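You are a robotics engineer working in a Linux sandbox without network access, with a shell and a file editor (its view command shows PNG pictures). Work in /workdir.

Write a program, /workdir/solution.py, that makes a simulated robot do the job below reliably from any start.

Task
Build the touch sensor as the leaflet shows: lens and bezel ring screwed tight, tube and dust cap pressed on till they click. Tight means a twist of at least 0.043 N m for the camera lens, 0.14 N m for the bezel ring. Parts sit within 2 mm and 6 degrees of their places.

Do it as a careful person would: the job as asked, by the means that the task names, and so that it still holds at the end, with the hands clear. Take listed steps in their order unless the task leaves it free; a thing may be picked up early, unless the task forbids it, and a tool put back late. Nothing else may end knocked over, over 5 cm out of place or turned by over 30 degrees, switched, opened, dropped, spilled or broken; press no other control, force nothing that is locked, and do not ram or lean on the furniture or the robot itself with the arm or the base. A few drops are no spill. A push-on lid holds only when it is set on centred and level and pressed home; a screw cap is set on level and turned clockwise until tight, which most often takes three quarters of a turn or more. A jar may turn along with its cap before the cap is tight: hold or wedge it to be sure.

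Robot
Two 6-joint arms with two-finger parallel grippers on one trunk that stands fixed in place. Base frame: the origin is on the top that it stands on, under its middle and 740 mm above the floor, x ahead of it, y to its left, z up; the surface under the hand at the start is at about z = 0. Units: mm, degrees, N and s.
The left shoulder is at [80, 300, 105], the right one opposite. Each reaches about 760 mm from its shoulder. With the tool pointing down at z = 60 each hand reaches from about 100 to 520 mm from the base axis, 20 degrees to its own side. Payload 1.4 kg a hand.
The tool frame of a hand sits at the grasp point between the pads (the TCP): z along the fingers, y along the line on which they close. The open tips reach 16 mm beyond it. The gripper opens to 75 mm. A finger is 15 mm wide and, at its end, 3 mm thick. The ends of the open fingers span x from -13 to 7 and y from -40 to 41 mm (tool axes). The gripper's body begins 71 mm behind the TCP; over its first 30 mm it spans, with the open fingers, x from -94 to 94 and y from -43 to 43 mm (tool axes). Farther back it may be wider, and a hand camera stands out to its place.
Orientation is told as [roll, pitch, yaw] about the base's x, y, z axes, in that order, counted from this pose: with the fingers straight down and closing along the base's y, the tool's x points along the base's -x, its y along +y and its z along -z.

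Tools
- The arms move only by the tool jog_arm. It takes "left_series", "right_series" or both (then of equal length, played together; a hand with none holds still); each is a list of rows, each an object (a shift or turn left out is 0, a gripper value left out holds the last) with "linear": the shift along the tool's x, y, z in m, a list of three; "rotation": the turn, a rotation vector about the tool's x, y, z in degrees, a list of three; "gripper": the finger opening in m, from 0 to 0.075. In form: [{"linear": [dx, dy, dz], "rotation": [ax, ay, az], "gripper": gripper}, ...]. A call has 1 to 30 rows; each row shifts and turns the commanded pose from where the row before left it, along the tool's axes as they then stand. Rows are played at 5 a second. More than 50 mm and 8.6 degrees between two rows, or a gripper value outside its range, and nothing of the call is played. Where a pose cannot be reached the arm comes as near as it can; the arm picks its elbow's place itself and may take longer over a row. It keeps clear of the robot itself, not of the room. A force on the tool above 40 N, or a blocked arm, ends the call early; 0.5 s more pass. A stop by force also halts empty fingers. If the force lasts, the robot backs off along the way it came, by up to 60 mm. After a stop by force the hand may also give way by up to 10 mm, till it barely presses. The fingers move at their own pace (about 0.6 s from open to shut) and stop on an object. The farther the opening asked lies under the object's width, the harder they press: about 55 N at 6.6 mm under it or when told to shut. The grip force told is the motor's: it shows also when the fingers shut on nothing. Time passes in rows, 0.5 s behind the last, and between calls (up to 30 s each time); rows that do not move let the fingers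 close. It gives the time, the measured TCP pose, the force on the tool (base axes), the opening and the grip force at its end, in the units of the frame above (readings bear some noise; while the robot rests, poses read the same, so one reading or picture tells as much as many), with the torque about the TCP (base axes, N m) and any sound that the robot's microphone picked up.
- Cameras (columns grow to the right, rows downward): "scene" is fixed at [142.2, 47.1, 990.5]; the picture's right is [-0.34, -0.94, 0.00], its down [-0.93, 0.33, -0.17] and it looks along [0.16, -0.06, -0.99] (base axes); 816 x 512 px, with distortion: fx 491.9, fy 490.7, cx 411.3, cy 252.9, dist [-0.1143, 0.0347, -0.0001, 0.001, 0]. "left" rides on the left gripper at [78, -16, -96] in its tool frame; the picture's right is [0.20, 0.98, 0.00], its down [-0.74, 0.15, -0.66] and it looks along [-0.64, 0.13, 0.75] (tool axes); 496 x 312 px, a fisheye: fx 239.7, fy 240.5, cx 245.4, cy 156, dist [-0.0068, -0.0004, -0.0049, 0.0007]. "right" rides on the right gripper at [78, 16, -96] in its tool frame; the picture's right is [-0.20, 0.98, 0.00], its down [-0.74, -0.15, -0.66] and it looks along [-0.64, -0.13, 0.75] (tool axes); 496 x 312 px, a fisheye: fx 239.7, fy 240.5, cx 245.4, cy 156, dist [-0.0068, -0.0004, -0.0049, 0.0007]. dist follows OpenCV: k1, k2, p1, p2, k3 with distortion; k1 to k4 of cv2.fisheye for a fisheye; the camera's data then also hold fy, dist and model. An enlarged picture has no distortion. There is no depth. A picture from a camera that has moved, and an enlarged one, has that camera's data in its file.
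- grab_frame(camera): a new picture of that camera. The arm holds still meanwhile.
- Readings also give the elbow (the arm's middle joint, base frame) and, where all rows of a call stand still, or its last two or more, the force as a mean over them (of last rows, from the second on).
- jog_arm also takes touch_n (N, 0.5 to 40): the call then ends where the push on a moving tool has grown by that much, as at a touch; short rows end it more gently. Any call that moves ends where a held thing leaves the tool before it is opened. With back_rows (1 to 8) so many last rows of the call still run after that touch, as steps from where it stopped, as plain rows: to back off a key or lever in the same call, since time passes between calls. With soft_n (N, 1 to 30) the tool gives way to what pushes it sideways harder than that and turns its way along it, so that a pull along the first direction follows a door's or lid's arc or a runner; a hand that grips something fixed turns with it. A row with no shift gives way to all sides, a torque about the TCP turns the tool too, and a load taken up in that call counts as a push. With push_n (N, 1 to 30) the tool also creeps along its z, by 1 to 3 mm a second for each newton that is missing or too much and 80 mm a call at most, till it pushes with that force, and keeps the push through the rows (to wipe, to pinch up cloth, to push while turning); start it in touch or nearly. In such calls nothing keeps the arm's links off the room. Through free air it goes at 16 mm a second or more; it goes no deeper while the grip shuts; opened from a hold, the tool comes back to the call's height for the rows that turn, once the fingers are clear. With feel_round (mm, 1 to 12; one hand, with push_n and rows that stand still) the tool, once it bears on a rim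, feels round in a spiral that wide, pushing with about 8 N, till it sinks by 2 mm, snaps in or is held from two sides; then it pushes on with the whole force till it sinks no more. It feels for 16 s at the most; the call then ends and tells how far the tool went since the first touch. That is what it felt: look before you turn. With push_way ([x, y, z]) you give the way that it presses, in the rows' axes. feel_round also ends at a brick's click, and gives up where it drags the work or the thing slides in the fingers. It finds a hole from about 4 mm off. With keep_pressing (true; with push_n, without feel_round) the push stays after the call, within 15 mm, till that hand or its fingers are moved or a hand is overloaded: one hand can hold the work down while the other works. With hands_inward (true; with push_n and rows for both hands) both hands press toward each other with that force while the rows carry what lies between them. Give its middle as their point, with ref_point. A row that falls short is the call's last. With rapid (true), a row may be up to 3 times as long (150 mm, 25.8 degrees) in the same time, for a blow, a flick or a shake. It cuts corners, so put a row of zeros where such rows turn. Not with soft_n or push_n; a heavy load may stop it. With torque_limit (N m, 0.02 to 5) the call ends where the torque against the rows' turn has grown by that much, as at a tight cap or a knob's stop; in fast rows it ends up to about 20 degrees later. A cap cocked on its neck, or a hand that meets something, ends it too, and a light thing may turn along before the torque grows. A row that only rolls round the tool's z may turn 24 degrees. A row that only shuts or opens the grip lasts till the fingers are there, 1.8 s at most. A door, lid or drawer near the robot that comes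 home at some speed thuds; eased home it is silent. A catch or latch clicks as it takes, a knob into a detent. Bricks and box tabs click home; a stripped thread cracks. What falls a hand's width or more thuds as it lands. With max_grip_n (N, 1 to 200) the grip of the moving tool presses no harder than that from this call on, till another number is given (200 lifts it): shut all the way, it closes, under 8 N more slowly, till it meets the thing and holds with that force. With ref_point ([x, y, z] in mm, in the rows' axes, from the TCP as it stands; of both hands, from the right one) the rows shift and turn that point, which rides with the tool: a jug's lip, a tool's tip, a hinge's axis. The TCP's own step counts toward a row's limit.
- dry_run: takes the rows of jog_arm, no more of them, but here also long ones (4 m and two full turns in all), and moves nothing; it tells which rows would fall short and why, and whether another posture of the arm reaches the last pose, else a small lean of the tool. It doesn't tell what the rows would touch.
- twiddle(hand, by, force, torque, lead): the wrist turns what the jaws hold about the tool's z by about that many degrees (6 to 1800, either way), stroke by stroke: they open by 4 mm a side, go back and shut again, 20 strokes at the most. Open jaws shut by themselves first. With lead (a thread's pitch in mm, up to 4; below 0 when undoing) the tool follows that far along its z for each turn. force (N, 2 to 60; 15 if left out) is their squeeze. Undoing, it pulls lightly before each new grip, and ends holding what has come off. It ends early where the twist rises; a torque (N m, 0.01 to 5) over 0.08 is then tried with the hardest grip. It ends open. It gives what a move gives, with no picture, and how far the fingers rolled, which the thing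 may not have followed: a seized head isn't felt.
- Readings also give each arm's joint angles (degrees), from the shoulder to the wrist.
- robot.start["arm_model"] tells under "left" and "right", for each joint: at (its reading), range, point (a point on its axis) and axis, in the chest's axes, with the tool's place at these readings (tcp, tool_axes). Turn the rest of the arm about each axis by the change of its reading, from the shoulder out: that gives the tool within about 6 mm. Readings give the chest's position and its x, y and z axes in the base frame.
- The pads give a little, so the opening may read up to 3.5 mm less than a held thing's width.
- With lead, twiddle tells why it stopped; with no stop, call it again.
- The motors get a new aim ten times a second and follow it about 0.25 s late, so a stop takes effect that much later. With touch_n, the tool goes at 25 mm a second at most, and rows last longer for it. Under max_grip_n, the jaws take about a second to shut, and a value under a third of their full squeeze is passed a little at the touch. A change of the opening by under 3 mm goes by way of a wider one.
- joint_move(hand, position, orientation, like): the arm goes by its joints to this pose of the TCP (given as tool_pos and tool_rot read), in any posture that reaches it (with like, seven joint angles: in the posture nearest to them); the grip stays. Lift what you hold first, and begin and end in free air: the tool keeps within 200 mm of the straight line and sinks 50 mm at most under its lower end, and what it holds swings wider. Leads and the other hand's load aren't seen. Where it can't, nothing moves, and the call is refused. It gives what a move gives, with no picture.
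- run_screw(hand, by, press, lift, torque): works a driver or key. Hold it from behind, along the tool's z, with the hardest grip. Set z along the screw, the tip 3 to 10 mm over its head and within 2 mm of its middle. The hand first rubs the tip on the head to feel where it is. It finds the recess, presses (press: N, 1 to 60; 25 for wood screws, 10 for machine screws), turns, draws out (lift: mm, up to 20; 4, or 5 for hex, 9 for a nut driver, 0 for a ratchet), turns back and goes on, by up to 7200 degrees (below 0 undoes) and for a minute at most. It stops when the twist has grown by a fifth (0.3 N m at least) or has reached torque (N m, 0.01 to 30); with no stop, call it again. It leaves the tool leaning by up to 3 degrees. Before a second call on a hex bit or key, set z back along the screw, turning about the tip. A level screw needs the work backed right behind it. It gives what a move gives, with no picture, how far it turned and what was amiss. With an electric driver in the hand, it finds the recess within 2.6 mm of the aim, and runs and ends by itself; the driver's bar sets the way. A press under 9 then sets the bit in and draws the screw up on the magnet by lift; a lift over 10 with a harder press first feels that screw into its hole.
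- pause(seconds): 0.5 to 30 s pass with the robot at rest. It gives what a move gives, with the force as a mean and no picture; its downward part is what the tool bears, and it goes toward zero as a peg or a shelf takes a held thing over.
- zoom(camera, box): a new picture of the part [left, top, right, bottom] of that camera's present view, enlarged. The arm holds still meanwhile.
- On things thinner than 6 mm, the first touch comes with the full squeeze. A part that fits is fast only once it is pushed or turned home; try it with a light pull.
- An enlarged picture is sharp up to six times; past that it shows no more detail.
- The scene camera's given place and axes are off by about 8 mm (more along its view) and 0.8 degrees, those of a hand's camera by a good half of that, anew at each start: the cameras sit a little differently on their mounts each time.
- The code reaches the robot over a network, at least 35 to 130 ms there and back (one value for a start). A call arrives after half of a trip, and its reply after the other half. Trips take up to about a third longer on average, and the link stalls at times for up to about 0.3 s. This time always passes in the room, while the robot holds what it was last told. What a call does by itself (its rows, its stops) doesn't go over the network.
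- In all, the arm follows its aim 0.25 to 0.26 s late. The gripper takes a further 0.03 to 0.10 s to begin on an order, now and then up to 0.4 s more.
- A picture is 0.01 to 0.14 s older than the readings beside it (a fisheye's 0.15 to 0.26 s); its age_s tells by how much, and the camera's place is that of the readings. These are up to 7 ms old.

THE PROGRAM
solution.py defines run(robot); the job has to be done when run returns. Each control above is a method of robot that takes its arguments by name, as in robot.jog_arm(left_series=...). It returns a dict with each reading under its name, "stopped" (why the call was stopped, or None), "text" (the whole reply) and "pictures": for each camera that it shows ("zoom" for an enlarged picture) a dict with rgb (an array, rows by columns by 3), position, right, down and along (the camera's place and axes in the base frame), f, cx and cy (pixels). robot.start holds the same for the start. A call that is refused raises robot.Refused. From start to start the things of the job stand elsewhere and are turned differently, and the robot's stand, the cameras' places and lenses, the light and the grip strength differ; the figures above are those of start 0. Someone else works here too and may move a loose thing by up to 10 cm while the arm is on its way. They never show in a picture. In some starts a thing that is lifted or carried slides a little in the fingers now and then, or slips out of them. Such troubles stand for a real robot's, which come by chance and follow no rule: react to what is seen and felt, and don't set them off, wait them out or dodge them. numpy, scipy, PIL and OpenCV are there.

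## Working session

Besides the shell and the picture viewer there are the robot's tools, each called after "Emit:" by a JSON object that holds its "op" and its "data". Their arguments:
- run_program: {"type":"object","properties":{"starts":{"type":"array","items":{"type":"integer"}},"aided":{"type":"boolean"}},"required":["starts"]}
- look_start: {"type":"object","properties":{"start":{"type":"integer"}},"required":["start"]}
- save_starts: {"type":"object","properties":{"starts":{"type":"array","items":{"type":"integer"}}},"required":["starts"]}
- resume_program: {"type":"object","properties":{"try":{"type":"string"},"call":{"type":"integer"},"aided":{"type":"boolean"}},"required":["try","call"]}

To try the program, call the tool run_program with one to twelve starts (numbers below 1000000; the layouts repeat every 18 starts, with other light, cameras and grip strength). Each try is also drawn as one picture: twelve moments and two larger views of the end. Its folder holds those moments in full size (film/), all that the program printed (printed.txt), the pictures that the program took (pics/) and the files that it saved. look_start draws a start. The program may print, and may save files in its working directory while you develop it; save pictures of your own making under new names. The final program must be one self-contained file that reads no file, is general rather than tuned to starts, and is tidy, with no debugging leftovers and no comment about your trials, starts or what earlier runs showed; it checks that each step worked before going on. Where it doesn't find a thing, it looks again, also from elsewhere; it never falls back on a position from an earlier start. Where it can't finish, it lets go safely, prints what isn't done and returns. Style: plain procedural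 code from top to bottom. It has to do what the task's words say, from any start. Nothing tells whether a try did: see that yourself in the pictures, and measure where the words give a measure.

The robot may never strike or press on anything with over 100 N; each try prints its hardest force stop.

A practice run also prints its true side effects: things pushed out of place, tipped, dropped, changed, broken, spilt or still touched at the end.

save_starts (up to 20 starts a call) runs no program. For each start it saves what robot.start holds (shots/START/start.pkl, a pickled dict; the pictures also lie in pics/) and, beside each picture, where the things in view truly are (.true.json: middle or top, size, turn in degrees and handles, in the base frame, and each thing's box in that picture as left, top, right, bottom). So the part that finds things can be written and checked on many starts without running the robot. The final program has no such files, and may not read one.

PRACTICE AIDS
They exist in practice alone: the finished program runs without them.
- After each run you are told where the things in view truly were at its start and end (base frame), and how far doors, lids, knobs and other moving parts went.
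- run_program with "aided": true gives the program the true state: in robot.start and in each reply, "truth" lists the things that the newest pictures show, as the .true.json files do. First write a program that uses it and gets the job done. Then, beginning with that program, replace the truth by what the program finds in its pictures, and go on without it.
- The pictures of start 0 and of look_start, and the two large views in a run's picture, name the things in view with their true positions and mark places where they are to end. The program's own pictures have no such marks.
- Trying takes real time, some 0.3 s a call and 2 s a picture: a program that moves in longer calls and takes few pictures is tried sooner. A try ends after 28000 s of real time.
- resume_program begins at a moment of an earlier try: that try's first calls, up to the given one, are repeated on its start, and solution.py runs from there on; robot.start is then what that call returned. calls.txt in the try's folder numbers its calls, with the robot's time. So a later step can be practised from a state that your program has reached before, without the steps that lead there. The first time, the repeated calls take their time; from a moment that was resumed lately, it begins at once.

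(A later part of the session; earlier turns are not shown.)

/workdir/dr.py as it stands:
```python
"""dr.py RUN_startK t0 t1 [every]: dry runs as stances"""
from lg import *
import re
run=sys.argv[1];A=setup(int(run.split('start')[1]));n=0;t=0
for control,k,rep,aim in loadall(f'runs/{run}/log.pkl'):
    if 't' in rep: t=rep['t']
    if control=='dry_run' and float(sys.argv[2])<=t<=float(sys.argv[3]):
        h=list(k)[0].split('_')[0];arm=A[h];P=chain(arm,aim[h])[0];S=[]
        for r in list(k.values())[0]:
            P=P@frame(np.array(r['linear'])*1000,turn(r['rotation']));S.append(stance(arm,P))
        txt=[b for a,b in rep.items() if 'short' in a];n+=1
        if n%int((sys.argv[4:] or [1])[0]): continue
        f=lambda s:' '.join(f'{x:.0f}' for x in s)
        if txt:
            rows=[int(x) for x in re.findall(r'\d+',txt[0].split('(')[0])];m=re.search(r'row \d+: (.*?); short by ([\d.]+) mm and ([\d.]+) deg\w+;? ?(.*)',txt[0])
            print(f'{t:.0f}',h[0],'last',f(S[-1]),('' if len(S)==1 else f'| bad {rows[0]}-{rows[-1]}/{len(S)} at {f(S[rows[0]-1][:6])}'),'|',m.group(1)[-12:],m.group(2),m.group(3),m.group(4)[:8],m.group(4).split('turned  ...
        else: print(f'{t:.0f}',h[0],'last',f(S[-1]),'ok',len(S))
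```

```bash
cd /workdir; python3 dr.py 020_start16 125 131 | awk '$9>=30 || $9<=-30' | head -24; echo; python3 dr.py 020_start17 104 151 | awk '$9>=30 || /ok/' | head -40; grep errors runs/020_start1[67]/out.txt | cut -c1-200
```

```text
126 l last 86 38 13 -9 1 31 0  | robot's body 67.0 61.0 no clear  [-13.0, 5.0, 6.0] d
126 l last 86 37 11 -9 1 40 0  | robot's body 47.0 43.0 no clear  [-12.0, 5.0, 7.0] d
126 l last 74 32 14 -93 2 31 1  | robot's body 82.0 9.0 no clear 
126 l last 73 31 12 -93 2 40 1  | robot's body 83.0 0.0 no clear 
126 l last 81 47 14 72 -0 31 -0  | robot's body 50.0 83.0 no clear 
126 l last 81 47 12 71 0 40 0  | robot's body 51.0 84.0 no clear 
131 l last 93 38 13 -9 1 31 0  | robot's body 59.0 54.0 no clear  [-13.0, 5.0, 6.0] d
131 l last 93 38 11 -9 1 40 0 ok 1
131 l last 81 32 14 -93 2 31 1  | robot's body 49.0 5.0 no clear  [-6.0, 11.0, 8.0] d
131 l last 80 32 12 -93 2 40 1  | robot's body 47.0 0.0 no clear  [-6.0, 10.0, 10.0] 
131 l last 88 47 14 72 -0 31 -0  | robot's body 26.0 43.0 no clear 
131 l last 88 47 12 71 0 40 0  | robot's body 28.0 45.0 no clear 

105 r last 73 -6 13 -67 -0 32 -0  | robot's body 41.0 18.0 no clear  [15.0, 23.0, 11.0] 
105 r last 73 -6 12 -66 -0 41 -0  | robot's body 38.0 17.0 no clear  [-7.0, 22.0, 20.0] 
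105 r last 78 -1 13 18 -1 32 -0  | robot's body 66.0 11.0 no clear  [-23.0, 15.0, 11.0]
105 r last 71 3 14 104 -1 33 -0  | robot's body 116.0 51.0 no clear 
105 r last 78 -0 11 18 -0 41 -0  | robot's body 60.0 11.0 no clear  [-11.0, 8.0, 7.0] d
105 r last 70 3 13 104 -1 42 -0  | robot's body 118.0 54.0 no clear 
114 r last 80 -5 14 -67 -0 23 -0 ok 1
114 r last 80 -6 13 -67 -0 32 -0 ok 1
114 r last 80 -6 13 -67 2 32 0 ok 26
125 r last 80 1 9 -75 -0 31 -0 ok 1
142 r last 78 2 10 -75 0 40 0  | robot's body 8.0 9.0 no clear  [-3.0, 11.0, 10.0] 
142 r last 93 16 17 91 -1 33 -0  | robot's body 24.0 179.0 no clear 
142 r last 93 17 15 90 -0 42 -0  | robot's body 25.0 179.0 no clear 
142 r last 79 2 12 -75 -0 31 -0  | robot's body 7.0 0.0 no clear  [-7.0, 25.0, 15.0] 
142 r last 95 6 13 11 -1 32 -0  | robot's body 11.0 89.0 no clear  [-12.0, 8.0, 5.0] d
142 r last 95 6 11 11 -0 41 -0  | robot's body 12.0 89.0 another  
runs/020_start16/out.txt:297 errors left [ 0.   0.2 -0.2  2.1  0.1 -1.3  0.4  0.3 -0.7  0.2  0.   0.2 -0.   0.  13.9  0.2  0.3]  | 131,354 z0 y26 t0 F 268,55 y12
runs/020_start16/out.txt:297 errors right [-0.   0.2  0.1  1.2 -1.2  0.  -0.   0.  -0.3 -0.3 -0.1 -0.  -0.   0.   0.  -0.   0.1]  | 131,354 z0 y26 t0 F 268,55 y12
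runs/020_start17/out.txt:1089 errors left [0. 0. 0. 0. 0. 0. 0. 0. 0. 0. 0. 0. 0. 0. 0. 0. 0.]  | 159,-285 z0 y104 t0 F 236,-153 y-80
runs/020_start17/out.txt:1089 errors right [-0.  -1.3 -0.2  2.  -2.2  1.9  0.9  0.7 -0.5 -0.   0.7  0.2  0.  -0.2  0.   0.   0.5]  | 159,-285 z0 y104 t0 F 236,-153 y-80
```

```bash
cd /workdir && ls && wc -l src/* && cat build.py && cat src/a_base.py src/b_arm.py
```

```text
__pycache__
ba.py
build.py
bundle.py
c1.py
c2.py
c3.py
c4.py
c5.py
cal.py
calall.pkl
calall2.pkl
calall3.pkl
calfoot.pkl
calpairs.pkl
d1.py
d2.py
d3.py
dev.py
dr.py
dv.py
e1.py
ed.py
ex.py
ex2.py
ex3.py
f1.py
f2.py
f3.py
f4.py
f5.py
fallen.pkl
footD.pkl
g1.py
g2.pkl
g2.py
g3.py
g4.py
hyps.pkl
insp.pkl
j2.py
j3.py
j4.py
j5.py
jl.py
kin.py
lay.py
lg.py
m1.py
mode.json
models.py
mont.py
old
ot.py
pics
plot.py
rmin.pkl
runs
shots
sm.py
sol.py
solution.py
src
start0
t1.py
t10.py
t11.py
t12.py
t13.py
t14.py
t15.py
t16.py
t17.py
t18.py
t19.py
t2.py
t3.py
t4.py
t7.py
tr.py
undef.py
v1.py
v2.py
v3.py
v4.py
v5.py
v6.py
vis.py
vw.py
vx.py
xp.py
xr.py
xs.py
z4.pkl
   90 src/a_base.py
  257 src/b_arm.py
  198 src/c_fit.py
  125 src/d_shapes.py
  113 src/e_find.py
  252 src/f_look.py
  201 src/g_travel.py
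  313 src/h_handle.py
  285 src/i_build.py
   96 src/j_main.py
 1930 total
import glob,sys,re
s=''.join(open(f).read() for f in sorted(glob.glob('/workdir/src/[a-z]_*.py'))).rstrip('\n')+'\n'
open('/workdir/sol.py','w').write(s+'\n\ndef trace(*a,**k): pass\n')
if '--dev' in sys.argv:
    open('/workdir/solution.py','w').write(s+"\n\nimport sys; sys.path.insert(0,'/workdir')\nimport tr; tr.install(globals())\n")
if '--final' in sys.argv:
    s=''.join(l for l in s.splitlines(True) if not l.lstrip().startswith('trace('))
    assert 'trace' not in s
    open('/workdir/solution.py','w').write(s)
"""Builds the touch sensor on its foot, part by part, guided by the cameras.

Lengths are in mm, angles in degrees, forces in N. A pose is a 4 x 4 matrix in the base frame.
"""
from contextlib import suppress
from types import SimpleNamespace

import cv2
import numpy as np

HANDS = ('left', 'right')
bot = SimpleNamespace()


class Trouble(Exception):
    """A step did not work out."""


# ---------------------------------------------------------------- poses

def turn(vector):
    """Rotation matrix of a rotation vector."""
    return cv2.Rodrigues(np.radians(np.asarray(vector, float)))[0]


def turn_vector(matrix):
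    """Rotation vector of a rotation matrix."""
    skew = np.array([matrix[2, 1] - matrix[1, 2], matrix[0, 2] - matrix[2, 0], matrix[1, 0] - matrix[0, 1]]) / 2
    sine, cosine = np.linalg.norm(skew), (np.trace(matrix) - 1) / 2
    if sine < 1e-6 and cosine < 0:
        return np.degrees(cv2.Rodrigues(np.ascontiguousarray(matrix))[0].ravel())
    return np.degrees(skew * np.arctan2(sine, cosine) / max(sine, 1e-12))


def frame(position=(0, 0, 0), axes=np.eye(3)):
    pose = np.eye(4)
    pose[:3, :3], pose[:3, 3] = axes, position
    return pose


def upright(position, yaw=0.0):
    return frame(position, turn([0, 0, yaw]))


def levelled(pose):
    return upright(pose[:3, 3], heading(pose[:3, 0]))


def inverse(pose):
    return frame(-pose[:3, :3].T @ pose[:3, 3], pose[:3, :3].T)


def carry(pose, points):
    return np.asarray(points, float) @ pose[:3, :3].T + pose[:3, 3]


def nudged(pose, step):
    """The pose shifted by step[:3] and turned about its own origin by step[3:]."""
    return frame(pose[:3, 3] + step[:3], turn(step[3:]) @ pose[:3, :3])


def gap_between(start, goal):
    """The step that nudges start to goal."""
    return np.r_[goal[:3, 3] - start[:3, 3], turn_vector(goal[:3, :3] @ start[:3, :3].T)]


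def squared_up(columns):
    u, _, vt = np.linalg.svd(np.array(columns, float).T)
    return u @ vt


def wrap(angle, period=360):
    return (angle + period / 2) % period - period / 2


def heading(vector):
    return np.degrees(np.arctan2(vector[1], vector[0]))


def along(angle):
    return np.array([np.cos(np.radians(angle)), np.sin(np.radians(angle)), 0])


def tilt_of(pose):
    return np.degrees(np.arccos(np.clip(pose[2, 2], -1, 1)))


def apart(a, b):
    return np.hypot(a[0] - b[0], a[1] - b[1])


# ---------------------------------------------------------------- arms

DOWN = np.diag([-1.0, 1.0, -1.0])
JOINTS = [0, 1, 3, 4, 5, 6]
STIFFNESS = np.radians([80, 80, 80, 10, 10, 10])        # N m a degree
FRICTION = np.array([0.28, 0.95, 0.75, 0.52, 0.48, 0.55])   # degrees by which a sliding joint trails
SAG = np.array([0, -0.15, -0.15, 0, 0, 0])
FOOT_WEIGHT = 7


def ask(control, **arguments):
    reply = getattr(bot.robot, control)(**arguments)
    if 'left_tool_pos' in reply:
        bot.reply = reply
    bot.sounds += str(reply.get('heard', ''))
    return reply


def new_arm(hand, start):
    told, chest = start['arm_model'][hand], np.array(start['chest position'])
    axes = np.array(told['axis'])[JOINTS]
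    arm = SimpleNamespace(hand=hand, side=1 if hand == 'left' else -1,
                          at=np.array(told['at'])[JOINTS], limits=np.array(told['range'])[JOINTS],
                          points=np.array(told['point'])[JOINTS] + chest,
                          axes=axes / np.linalg.norm(axes, axis=1)[:, None],
                          tool=frame(told['tcp'] + chest, squared_up(told['tool_axes'])),
                          errors=np.zeros(17), sightings=[], anchors=[], friction=np.array([FRICTION, FRICTION]),
                          parked=False, holding=None, held=None, width=0)
    arm.base = arm.points[0]
    arm.aim = joints(arm)
    arm.mount = inverse(read_pose(arm)) @ camera_pose(start['pictures'][hand])
    return arm


def camera_pose(picture):
    return frame(picture['position'], squared_up([picture['right'], picture['down'], picture['along']]))


def read_pose(arm):
    roll, pitch, yaw = bot.reply[arm.hand + '_tool_rot']
    axes = turn([0, 0, yaw]) @ turn([0, pitch, 0]) @ turn([roll, 0, 0]) @ DOWN
    return frame(bot.reply[arm.hand + '_tool_pos'], axes)


def chain(arm, q):
    """Tool pose as the motors tell it, and its change with each joint (mm and degrees a degree)."""
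    axes, shift = np.eye(3), np.zeros(3)
    spins, hubs = np.zeros((6, 3)), np.zeros((6, 3))
    for j in range(6):
        spins[j], hubs[j] = axes @ arm.axes[j], axes @ arm.points[j] + shift
        axes = axes @ turn(arm.axes[j] * (q[j] - arm.at[j]))
        shift = hubs[j] - axes @ arm.points[j]
    pose = frame(shift, axes) @ arm.tool
    return pose, np.vstack([np.radians(np.cross(spins, pose[:3, 3] - hubs)).T, spins.T])


def bending(q):
    """How far the shoulder and the elbow give under the arm's weight, by the unit of their two errors."""
    upper, fore = np.sin(np.radians(q[1])), np.sin(np.radians(q[1] + q[2]))
    return np.array([[0, upper + fore - 1.3, 0, 0, 0, 0], [0, 0, fore - 0.9, 0, 0, 0]]).T


def true_chain(arm, q):
    """As chain, but with the errors of this arm that the pictures have brought out."""
    pose, rates = chain(arm, q + arm.errors[:6] + bending(q) @ arm.errors[12:14])
    tool = pose @ frame(arm.errors[6:9], turn(arm.errors[9:12]))
    return frame(arm.errors[14:]) @ tool, rates_at(rates, tool[:3, 3] - pose[:3, 3])


def rates_at(rates, lever):
    return np.vstack([rates[:3] + np.radians(np.cross(rates[3:].T, lever)).T, rates[3:]])


def solve(arm, goal, q=None, model=true_chain):
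    """Joint angles for a tool pose, or None where there are none."""
    if q is None:
        azimuth = heading(goal[:3, 3] - arm.base)
        twist = wrap(heading(goal[:3, 1]) - 90 - azimuth)
        q = [azimuth * arm.axes[0, 2], 25, 80, 75, 90, twist * np.sign(arm.axes[5, 2])]
    q, weight = np.array(q, float), np.array([1, 1, 1, 3, 3, 3])
    for _ in range(40):
        pose, rates = model(arm, q)
        miss, rates = gap_between(pose, goal) * weight, rates * weight[:, None]
        if np.abs(miss).max() < 2e-3:
            return q
        step = np.linalg.solve(rates.T @ rates + 1e-3 * np.eye(6), rates.T @ miss)
        q += step * min(1, 20 / np.abs(step).max())
    return None


def allowed(arm, q, margin=3.6):
    return q is not None and np.all(q > arm.limits[:, 0] + margin) and np.all(q < arm.limits[:, 1] - margin)


def joints(arm):
    rough = np.array(bot.reply[arm.hand + '_joint angles'])[JOINTS]
    fine = solve(arm, read_pose(arm), rough, chain)
    return rough if fine is None else fine


def tool_pose(arm):
    return true_chain(arm, joints(arm))[0]


def grip_width(arm):
    return bot.reply[arm.hand + '_grip_width']


def row_between(arm, start, end):
    step = inverse(chain(arm, start)[0]) @ chain(arm, end)[0]
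    return {'linear': (step[:3, 3] / 1000).tolist(), 'rotation': turn_vector(step[:3, :3]).tolist()}


def size_of(row):
    """How many rows of the greatest length a row amounts to."""
    return max(np.linalg.norm(row['linear']) / 0.045, np.linalg.norm(row['rotation']) / 8.2)


def fell_short(reply):
    return any('out of reach' in key or 'fall short' in key for key in reply)


def rehearse(arm, path):
    """What would keep the arm from going through these joint angles, in the robot's words; empty where nothing."""
    stations = [arm.aim] + list(path[::-(len(path) // 30 + 1)][::-1])
    rows = [row_between(arm, start, end) for start, end in zip(stations, stations[1:])]
    try:
        reply = ask('dry_run', **{arm.hand + '_series': rows})
    except bot.robot.Refused as refusal:
        return f'refused: {refusal}'
    return reply['text'] if fell_short(reply) else ''


def follow(arm, path, rest=0):
    """Leads the motors' aim through joint angles, and then rests for some rows."""
    stations = [arm.aim]
    for q in list(path) + [path[-1]] * rest:
        parts = int(size_of(row_between(arm, stations[-1], q))) + 1
        stations += list(np.linspace(stations[-1], q, parts + 1)[1:])
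    leg = stations[:31]
    rows = [row_between(arm, start, end) for start, end in zip(leg, leg[1:])]
    reply = ask('jog_arm', **{arm.hand + '_series': rows})
    arm.aim = joints(arm) if reply['stopped'] or fell_short(reply) else leg[-1]
    if arm.holding and not grips(arm, arm.width):
        raise Trouble(f'the {arm.holding} has slipped out')
    if reply['stopped']:
        raise Trouble(reply['stopped'])
    if fell_short(reply):
        regain_step(arm)
        if np.linalg.norm(row_between(arm, arm.aim, leg[-1])['linear']) > 0.025:
            raise Trouble('a move fell short')
    if stations[31:]:
        follow(arm, stations[31:])


def grips(arm, width):
    return -5 < grip_width(arm) - width < 3


def regain_step(arm):
    """Sets the motors' aim to a known pose again, as it drifts from the sum of the rows."""
    if arm.holding == 'foot':
        return
    hand, q = arm.hand, joints(arm)
    try:
        ask('joint_move', hand=hand, position=bot.reply[hand + '_tool_pos'],
            orientation=bot.reply[hand + '_tool_rot'], like=bot.reply[hand + '_joint angles'])
        arm.aim = q
    except bot.robot.Refused:
        pass


def set_fingers(arm, opening, squeeze=None):
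    limit = {} if squeeze is None else {'max_grip_n': squeeze}
    ask('jog_arm', **{arm.hand + '_series': [{'gripper': opening / 1000}]}, **limit)


def bearing(arm, q, force=0):
    """The motors' aim that holds the arm at these joint angles, with the fingertips pressing down by force."""
    force -= FOOT_WEIGHT * (arm.holding == 'foot')
    return q + SAG - np.degrees(chain(arm, q)[1][2] * force) / 1000 / STIFFNESS


def with_lead(arm, path, force=0):
    """The path with each joint's aim so far ahead as its friction will make it trail."""
    led, way, last = [], np.zeros(6), joints(arm)
    for q in path:
        way = np.clip(way + (q - last) / 0.15, -1, 1)
        led.append(bearing(arm, q, force) + way * FRICTION)
        last = q
    return led


def eased(count):
    return (1 - np.cos(np.pi * np.arange(1, count + 1) / count)) / 2


def postures(arm, poses):
    """Joint angles for each tool pose. Where one is too far or high, the fingers lean outward as little as needed."""
    path, lean = [], 0
    for pose in poses:
        for lean in range(max(0, lean - 4), 61, 2):
            swing = turn(-lean * along(heading(pose[:3, 3] - arm.base) + 90))
            q = solve(arm, frame(pose[:3, 3], swing @ pose[:3, :3]), path[-1] if path else None)
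            if allowed(arm, q):
                break
        else:
            raise Trouble('a pose is out of reach')
        path.append(q)
    return path


def glide(arm, goal, pace=20, rest=2):
    """Moves the tool along a straight line, by about pace mm a row."""
    here = tool_pose(arm)
    step = gap_between(here, goal)
    count = int(1.5 * max(np.linalg.norm(step[:3]) / pace, np.linalg.norm(step[3:]) / 7.5)) + 1
    follow(arm, with_lead(arm, postures(arm, [nudged(here, step * share) for share in eased(count)])), rest)


def raised(pose, rise):
    return frame((0, 0, rise)) @ pose


def relax(arm, rows=1):
    """Aims the motors where the arm is, so that it neither presses nor creeps."""
    follow(arm, np.linspace(arm.aim, bearing(arm, joints(arm)), rows + 1)[1:])


def settle(arm, goal, tip, sideways, vertical, angular, tries):
    """Works the joints against their friction till a point of the tool is where the goal pose has it."""
    tip, slack = frame(tip), np.array([sideways, sideways, vertical, angular, angular, angular])
    arm.friction = (arm.friction + FRICTION) / 2
    for _ in range(tries):
        q = joints(arm)
        pose, rates = true_chain(arm, q)
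        miss = gap_between(pose @ tip, goal @ tip) / slack
        if max(np.hypot(*miss[:2]), np.abs(miss[2:]).max()) < 1:
            break
        rates = rates_at(rates, pose[:3, :3] @ tip[:3, 3]) / slack[:, None]
        step = np.linalg.solve(rates.T @ rates + np.eye(6), rates.T @ miss)
        way, sides = np.clip(step / 0.08, -1, 1), (np.int_(step > 0), np.arange(6))
        follow(arm, [q + step + SAG + way * arm.friction[sides]])
        shortfall = (q + step - joints(arm)) * way * (np.abs(way) == 1)
        arm.friction[sides] = np.clip(arm.friction[sides] + np.clip(0.6 * shortfall, -0.1, 0.15), 0.1, 1.8)
    relax(arm)
    trace('settled', _, gap_between(tool_pose(arm) @ tip, goal @ tip))


def in_reach(arm, *poses):
    return all(allowed(arm, solve(arm, pose), 4) for pose in poses)


def attainable(arm, pose):
    """Whether the arm can hold the tool in this pose without meeting its limits or the robot."""
    return in_reach(arm, pose) and 'no clear posture' not in rehearse(arm, [solve(arm, pose)])
```

```bash
cd /workdir && cat src/e_find.py src/g_travel.py
```

```text
# ---------------------------------------------------------------- spotting things in a wide picture

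CELL = 2.0
TABLE = np.stack(np.meshgrid(np.arange(-220, 620, CELL), np.arange(-680, 680, CELL), indexing='ij'), -1)
# Seen from above: the height of a thing's face, its rim's radius, its colour and the band of radii that shows it.
FACES = dict(foot=(12, None, 'grey', 30, 39), board=(4, None, 'green', 7, 16), lens=(16, 10, 'stark', 0, 10),
             tube=(48, 23.5, 'dim', 0, 20), ring=(13, 24.5, 'white', 17, 23), disc=(13, 18, 'pale', 0, 15),
             dome=(14, None, 'red', 0, 12), bezel=(30, None, 'blue', 19, 27), cap=(21, 28, 'yellow', 0, 25))
# The further colours that a thing may show when it has fallen over.
FLANKS = dict(board=['dark'], tube=['stark', 'grey'], dome=['dark'])


def wide_pixels(picture, pose, points):
    """Where points appear in a picture that is not enlarged."""
    local = (points - pose[:3, 3]) @ pose[:3, :3]
    aside = np.linalg.norm(local[..., :2], axis=-1, keepdims=True) + 1e-9
    angle, (k1, k2) = np.arctan2(aside, local[..., 2:]), picture['dist'][:2]
    spread = angle if picture['model'] == 'fisheye' else np.tan(np.minimum(angle, 1.2))
    spread = spread * (1 + k1 * spread ** 2 + k2 * spread ** 4)
    return local[..., :2] / aside * spread * (picture['f'], picture['fy']) + (picture['cx'], picture['cy'])


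def table_pixels(picture, pose, height):
    points = np.dstack([TABLE, np.full(TABLE.shape[:2], height)])
    return wide_pixels(picture, pose, points).astype(np.float32)


def from_above(image, pixels):
    return cv2.remap(image, pixels, None, cv2.INTER_LINEAR, borderMode=cv2.BORDER_REPLICATE)


def within(image, pixels):
    return (pixels.min(-1) > 0) & (pixels[..., 0] < image.shape[1] - 1) & (pixels[..., 1] < image.shape[0] - 1)


def rising(value, low, high):
    return np.clip((value - low) / (high - low), 0, 1)


def tints(rgb):
    """Lightness, warmth and greenness, as logarithms."""
    red, green, blue = np.moveaxis(np.log(rgb.astype(np.float32) + 10), -1, 0)
    return np.stack([(red + green + blue) / 3, red - blue, green - (red + blue) / 2], -1)


def colour_shares(picture, pose):
    """How far each pixel has each of the colours, taking the mat as the measure of the light."""
    tint, pixels = tints(cv2.GaussianBlur(picture['rgb'], (0, 0), 0.7)), table_pixels(picture, pose, 0)
    near = np.linalg.norm(TABLE - pose[:2, 3], axis=-1) < 2 * pose[2, 3]
    seen = within(tint, pixels) & near
    table = from_above(tint, pixels)[seen] if seen.any() else tint.reshape(-1, 3)
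    mat = np.median(table[np.abs(table[:, 1] - np.percentile(table[:, 1], 12)) < 0.06], axis=0)
    light, warm, green = np.moveaxis(tint - mat, -1, 0)
    plain = rising(np.abs(green), 0.2, 0.12) * rising(warm, 0.65, 0.5)
    is_mat = rising(np.abs(warm), 0.14, 0.08) * rising(np.abs(green), 0.1, 0.06) * rising(light, -0.9, -0.7)
    weight = cv2.blur(is_mat, (51, 51))
    light = light - cv2.blur(is_mat * light, (51, 51)) / (weight + 0.02)
    return dict(mat=is_mat * rising(np.abs(light), 0.45, 0.25),
                grey=plain * rising(warm, 0.08, 0.16) * rising(light, 0.4, 0.25),
                white=plain * rising(light, 0.15, 0.35), stark=plain * rising(np.abs(light), 0.05, 0.3),
                dark=plain * rising(light, -0.6, -1), dim=plain * rising(light, 0.05, -0.1) * rising(warm, -0.3, -0.2),
                pale=plain * rising(warm, 0.02, 0.09) * rising(light, -0.03, 0.06),
                green=rising(green, 0.05, 0.17) * rising(warm, 0.9, 0.6),
                yellow=rising(green, 0.1, 0.25) * rising(warm, 0.6, 0.9),
                red=rising(green, -0.22, -0.32) * rising(warm, 0.6, 0.9), blue=rising(warm, -0.15, -0.35))


def band_mean(image, inner, outer, weight=lambda angle: 1):
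    steps = np.arange(-int(outer / CELL) - 1, int(outer / CELL) + 2) * CELL
    x, y = np.meshgrid(steps, steps)
    band = rising(np.hypot(x, y) - inner, -CELL, 0) * rising(outer - np.hypot(x, y), -CELL, 0)
    return cv2.filter2D(image, -1, band * weight(np.arctan2(y, x)) / band.sum())


def rim_share(rgb, radius):
    """How far a circle round each cell runs along edges."""
    field = edge_field(rgb, 0.8)
    field *= 1 / (field[..., :1] + field[..., 2:] + 0.03 ** 2)
    across = (lambda a: np.cos(2 * a), lambda a: np.sin(2 * a))
    return np.maximum(0, band_mean(field[..., 0] - field[..., 2], radius - 0.5, radius + 0.5, across[0])
                      + band_mean(field[..., 1].copy(), radius - 0.5, radius + 0.5, across[1]))


def likely_places(picture, pose, colours, name, count, fell_at=None):
    """The best few places for a thing, by its colour, its rim and the mat round it, each after its merit.

    fell_at: the spot near which the thing may lie any way up.
    """
    height, rim, colour, inner, outer = FACES[name]
    shown, ground = colours[colour], colours['mat']
    if fell_at is not None:
        height, rim, inner, outer = HEIGHT[name] / 2, None, 0, 0.8 * RADIUS[name]
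        shown = np.max([colours['dark'] if name == 'lens' else shown]
                       + [colours[flank] for flank in FLANKS.get(name, ())], axis=0)
        ground = np.maximum(ground, 0.8 * colours['grey'])
    pixels = table_pixels(picture, pose, height)
    merit = band_mean(from_above(shown, pixels), inner, outer) * within(picture['rgb'], pixels)
    merit *= 0.15 + band_mean(from_above(ground, pixels), RADIUS[name] + 6, RADIUS[name] + 16) ** 2
    if rim:
        merit *= 0.2 + rim_share(from_above(picture['rgb'], pixels), rim)
    if fell_at is not None:
        merit /= 1 + (np.linalg.norm(TABLE - fell_at[:2], axis=-1) / 200) ** 2
        merit *= 0.15 + 0.85 * cv2.resize(cv2.blur(bot.mat * 1.0, (5, 5)), merit.shape[::-1])
        for other in set(bot.places) - {name, 'foot'}:
            merit[np.linalg.norm(TABLE - bot.places[other][:2, 3], axis=-1) < RADIUS[other] + 4] = 0
    places = []
    for _ in range(count):
        cell = np.unravel_index(merit.argmax(), merit.shape)
        places.append((merit[cell], upright((*TABLE[cell], 0))))
        merit[np.linalg.norm(TABLE - TABLE[cell], axis=-1) < RADIUS[name] + 10] = 0
    return places


# ---------------------------------------------------------------- the map of the table, and ways over it

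PLAN = TABLE[::2, ::2]
TALL, LOW = 80, 28      # the heights taken for large and for small things that are not known


def distances(point):
    return np.linalg.norm(PLAN - point[:2], axis=-1)


def footprint(name, pose, margin=0):
    if name != 'foot':
        return distances(pose[:3, 3]) < RADIUS[name] + margin
    local = (PLAN - pose[:2, 3]) @ turn([0, 0, heading(pose[:3, 0])])[:2, :2]
    return np.all(np.abs(local) < (52 + margin, 42 + margin), axis=-1)


def height_map(without=None):
    """How high things stand on the table. Whatever has not been seen to be bare mat counts as an obstacle."""
    bare = cv2.morphologyEx(cv2.medianBlur(bot.mat.astype(np.uint8), 3), cv2.MORPH_OPEN, np.ones((4, 4)))
    _, blobs, sizes, _ = cv2.connectedComponentsWithStats(1 - bare)
    small = sizes[blobs, cv2.CC_STAT_AREA] < (70 / (2 * CELL)) ** 2
    robot = (distances(np.zeros(2)) < 75) | np.any([distances(arm.base) < 135 for arm in bot.arms], axis=0)
    heights = np.where(small | robot, LOW, TALL) * (1.0 - bare)
    for name, pose in bot.places.items():
        if name == 'foot' != without:
            heights = np.maximum(heights, 12 * footprint(name, pose))
            heights = np.maximum(heights, height_of(name) * (distances(pose[:3, 3]) < 29))
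        elif name != without:
            heights = np.maximum(heights, (pose[2, 3] + HEIGHT[name]) * footprint(name, pose))
    return heights


def stance(arm, pose):
    """A tool pose as its distance and direction from the arm's base, its height, its twist and its tilt."""
    azimuth, yaw = heading(pose[:3, 3] - arm.base), heading(pose[:3, 1]) - 90
    tilt = turn_vector(turn([0, 0, -yaw]) @ pose[:3, :3] @ DOWN)
    return np.r_[apart(pose[:3, 3], arm.base), azimuth, pose[2, 3], wrap(yaw - azimuth), tilt]


def pose_at(arm, distance, azimuth, height, twist=0, *tilt):
    return frame((*(arm.base + distance * along(azimuth))[:2], height),
                 turn([0, 0, azimuth + twist]) @ turn(tilt or (0, 0, 0)) @ DOWN)


def hand_points(opening):
    """Points on the fingers, the gripper's body and its camera, in the tool's frame."""
    fingers = [(x, side * (opening / 2 + y), 16 - back) for back in (0, 10, 20, 32, 46, 61) for side in (1, -1)
               for x in (5, -0.46 * back, -5.5 - 0.92 * back) for y in (0, max(3 + 0.2 * back, 0.45 * back - 5))]
    body = [(x, y, -71) for x in (-94, -70, -40, 0, 40, 70, 94) for y in (-43, -21, 0, 21, 43)]
    return np.array(fingers + body + [(78, 0, -75), (100, 0, -96)])


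def safe_heights(arm, poses):
    """The heights of the TCP at which the hand in these poses, with what it holds, clears the things round it."""
    points, floor, gap = hand_points(grip_width(arm)), 52, 20
    if arm.holding:
        points = np.vstack([points, carry(arm.held, hull(arm.holding))])
        floor, gap = 22, 30 if arm.holding == 'foot' else 16
    heights = cv2.dilate(height_map(), cv2.getStructuringElement(cv2.MORPH_ELLIPSE, (19, 19)))
    places = np.array([carry(pose, points) - (0, 0, pose[2, 3]) for pose in poses])
    cells = np.clip(np.int_((places[..., :2] - PLAN[0, 0]) / (2 * CELL) + 0.5), 0, np.subtract(heights.shape, 1))
    return (np.maximum(heights[cells[..., 0], cells[..., 1]], floor) + gap - places[..., 2]).max(1)


def paced(stances):
    """The line through these stances in steps of one row, starting and ending gently."""
    steps = np.abs(np.diff(stances, axis=0))
    yaw_steps = np.abs(np.diff(stances[:, 1] + stances[:, 3]))
    rows = np.max([np.hypot(steps[:, 0], np.radians(steps[:, 1]) * stances[1:, 0]) / 36, steps[:, 2] / 26,
                   steps[:, 3:].max(1) / 8, yaw_steps / 7.5], axis=0)
    rows = np.r_[0, np.cumsum(rows + 1e-6)]
    if rows[-1] < 0.05:
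        return []
    moments = eased(int(1.5 * rows[-1]) + 1) * rows[-1]
    return list(np.array([np.interp(moments, rows, column) for column in stances.T]).T)


def ways(start, end):
    """Lines of stances from start to end: first the short way, then some that keep off the robot's own body."""
    shares = np.linspace(0, 1, 25)
    way = start + shares[:, None] * (end - start)
    way[:, 0] += (260 - way[:, 0]) * min(1, abs(end[1] - start[1]) / 70) * np.sin(np.pi * shares)
    yield way
    for distance in (200, 155):
        for twist in (end[3], 0, 60, -60, 95, -95):
            swing = [np.r_[distance, ends[1:3], twist, 0, 0, 0] for ends in (start, end)]
            corners = [start, np.r_[distance, start[1:]], *swing, np.r_[distance, end[1:]], end]
            yield np.vstack([np.linspace(a, b, 10) for a, b in zip(corners, corners[1:])])


def route(arm, goal, then=()):
    """Joint angles that lead up, over the things on the table and down to goal, or None where there is no way.

    then: tool poses that must be in reach from there on.
    """
    start, end = stance(arm, tool_pose(arm)), stance(arm, goal)
    for way in ways(start, end):
        poses = np.array([pose_at(arm, *step) for step in way])
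        gone = np.r_[0, np.cumsum(np.linalg.norm(np.diff(poses[:, :2, 3], axis=0), axis=1))]
        needed = np.maximum(safe_heights(arm, poses), min(start[2], end[2]))
        needed[[0, -1]] = np.maximum(needed[[0, -1]], (start[2], end[2]))
        way[:, 2] = (needed - np.abs(gone[:, None] - gone)).max(1)
        steps = paced(np.array([start, way[0]])) + paced(way) + paced(np.array([way[-1], end])) + [end]
        try:
            path = postures(arm, [pose_at(arm, *step) for step in steps] + list(then))
        except Trouble:
            continue
        if not rehearse(arm, path):
            return path[:len(steps)]
        if 'no clear posture' in rehearse(arm, path[-1:]):
            break
    return None


def travel(arm, goal, path=None):
    """Takes a hand to a pose, with the other one out of its way."""
    make_way_for(arm)
    regain_step(arm)
    path = path or route(arm, goal)
    if path is None:
        raise Trouble('there is no way to a pose')
    arm.parked = False
    follow(arm, with_lead(arm, path), rest=2)
    regain_step(arm)


def park(arm, azimuth=70):
    """Swings an arm out to its own side."""
    regain_step(arm)
    for twist in (0, 60, -60):
        path = route(arm, pose_at(arm, 240, azimuth * arm.side, 130, twist))
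        if path:
            follow(arm, with_lead(arm, path), rest=1)
            arm.parked = True
            return


def make_way_for(working=None):
    for arm in bot.arms:
        if arm is not working and not arm.parked:
            park(arm)


# ---------------------------------------------------------------- searching

def scan_scene(picture, names):
    """Adds a picture of the scene camera to the map, and notes the places of those things that it shows."""
    camera = camera_pose(picture)
    colours, pixels = colour_shares(picture, camera), table_pixels(picture, camera, 0)
    bot.mat |= (from_above(colours['mat'], pixels) * within(picture['rgb'], pixels) > 0.6)[::2, ::2]
    for name in names:
        for merit, place in likely_places(picture, camera, colours, name, 4):
            taken = any(apart(place[:3, 3], pose[:3, 3]) < 15 for other, pose in bot.places.items() if other != 'foot')
            trace('scene', name, place[:2, 3], merit, taken)
            if merit < 0.1 or taken:
                continue
            close = enlarge('scene', camera, carry(place, (0, 0, 10)), 90)
            view = make_view(close, camera_pose(close))
            pose = recognise(view, name, place, 12, 0, 0.5, 90, AGREES - 0.12 * min(merit, 1))
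            if pose is not None:
                sight = pose[:3, 3] - camera[:3, 3]
                spot, yaw = pose[:3, 3] - sight * pose[2, 3] / sight[2], heading(pose[:3, 0])
                bot.places[name], bot.scene_places[name] = upright(spot, yaw), spot[:2]
                for height in (0, HEIGHT[name] / 2, HEIGHT[name]):
                    bot.mat |= footprint(name, upright(spot - sight * height / sight[2], yaw), 7)
                break
        if name == bot.fallen and name not in bot.places:
            places = [place for merit, place in likely_places(picture, camera, colours, name, 5, bot.lost_at)
                      if merit > 0.08 and all(apart(place[:3, 3], spot) > 20 for spot in bot.ruled_out)]
            trace('scene fallen', name, [place[:2, 3] for place in places])
            if places:
                bot.places[name], bot.scene_places[name] = places[0], None
            else:
                bot.ruled_out = []


def missing(names):
    return [name for name in names if name not in bot.places]


def search(names):
    """Finds things with the scene camera, with the arms in one place and another, and at last with the hands."""
    for azimuth in (70, 5):
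        if missing(names):
            for arm in bot.arms:
                if azimuth != 70 or not arm.parked:
                    park(arm, azimuth)
                    arm.parked &= azimuth == 70
            scan_scene(ask('grab_frame', camera='scene')['pictures']['scene'], missing(names))
    for arm in bot.arms:
        for azimuth, twist in ((55, -70), (0, -70), (0, 0), (-50, 0), (-50, -70), (20, 70)):
            goal = pose_at(arm, 215, azimuth * arm.side, 125, twist * arm.side)
            if missing(names) and route(arm, goal):
                travel(arm, goal)
                for name in missing(names):
                    locate(arm, name)
    if missing(names):
        raise Trouble('not found: ' + ', '.join(missing(names)))
```

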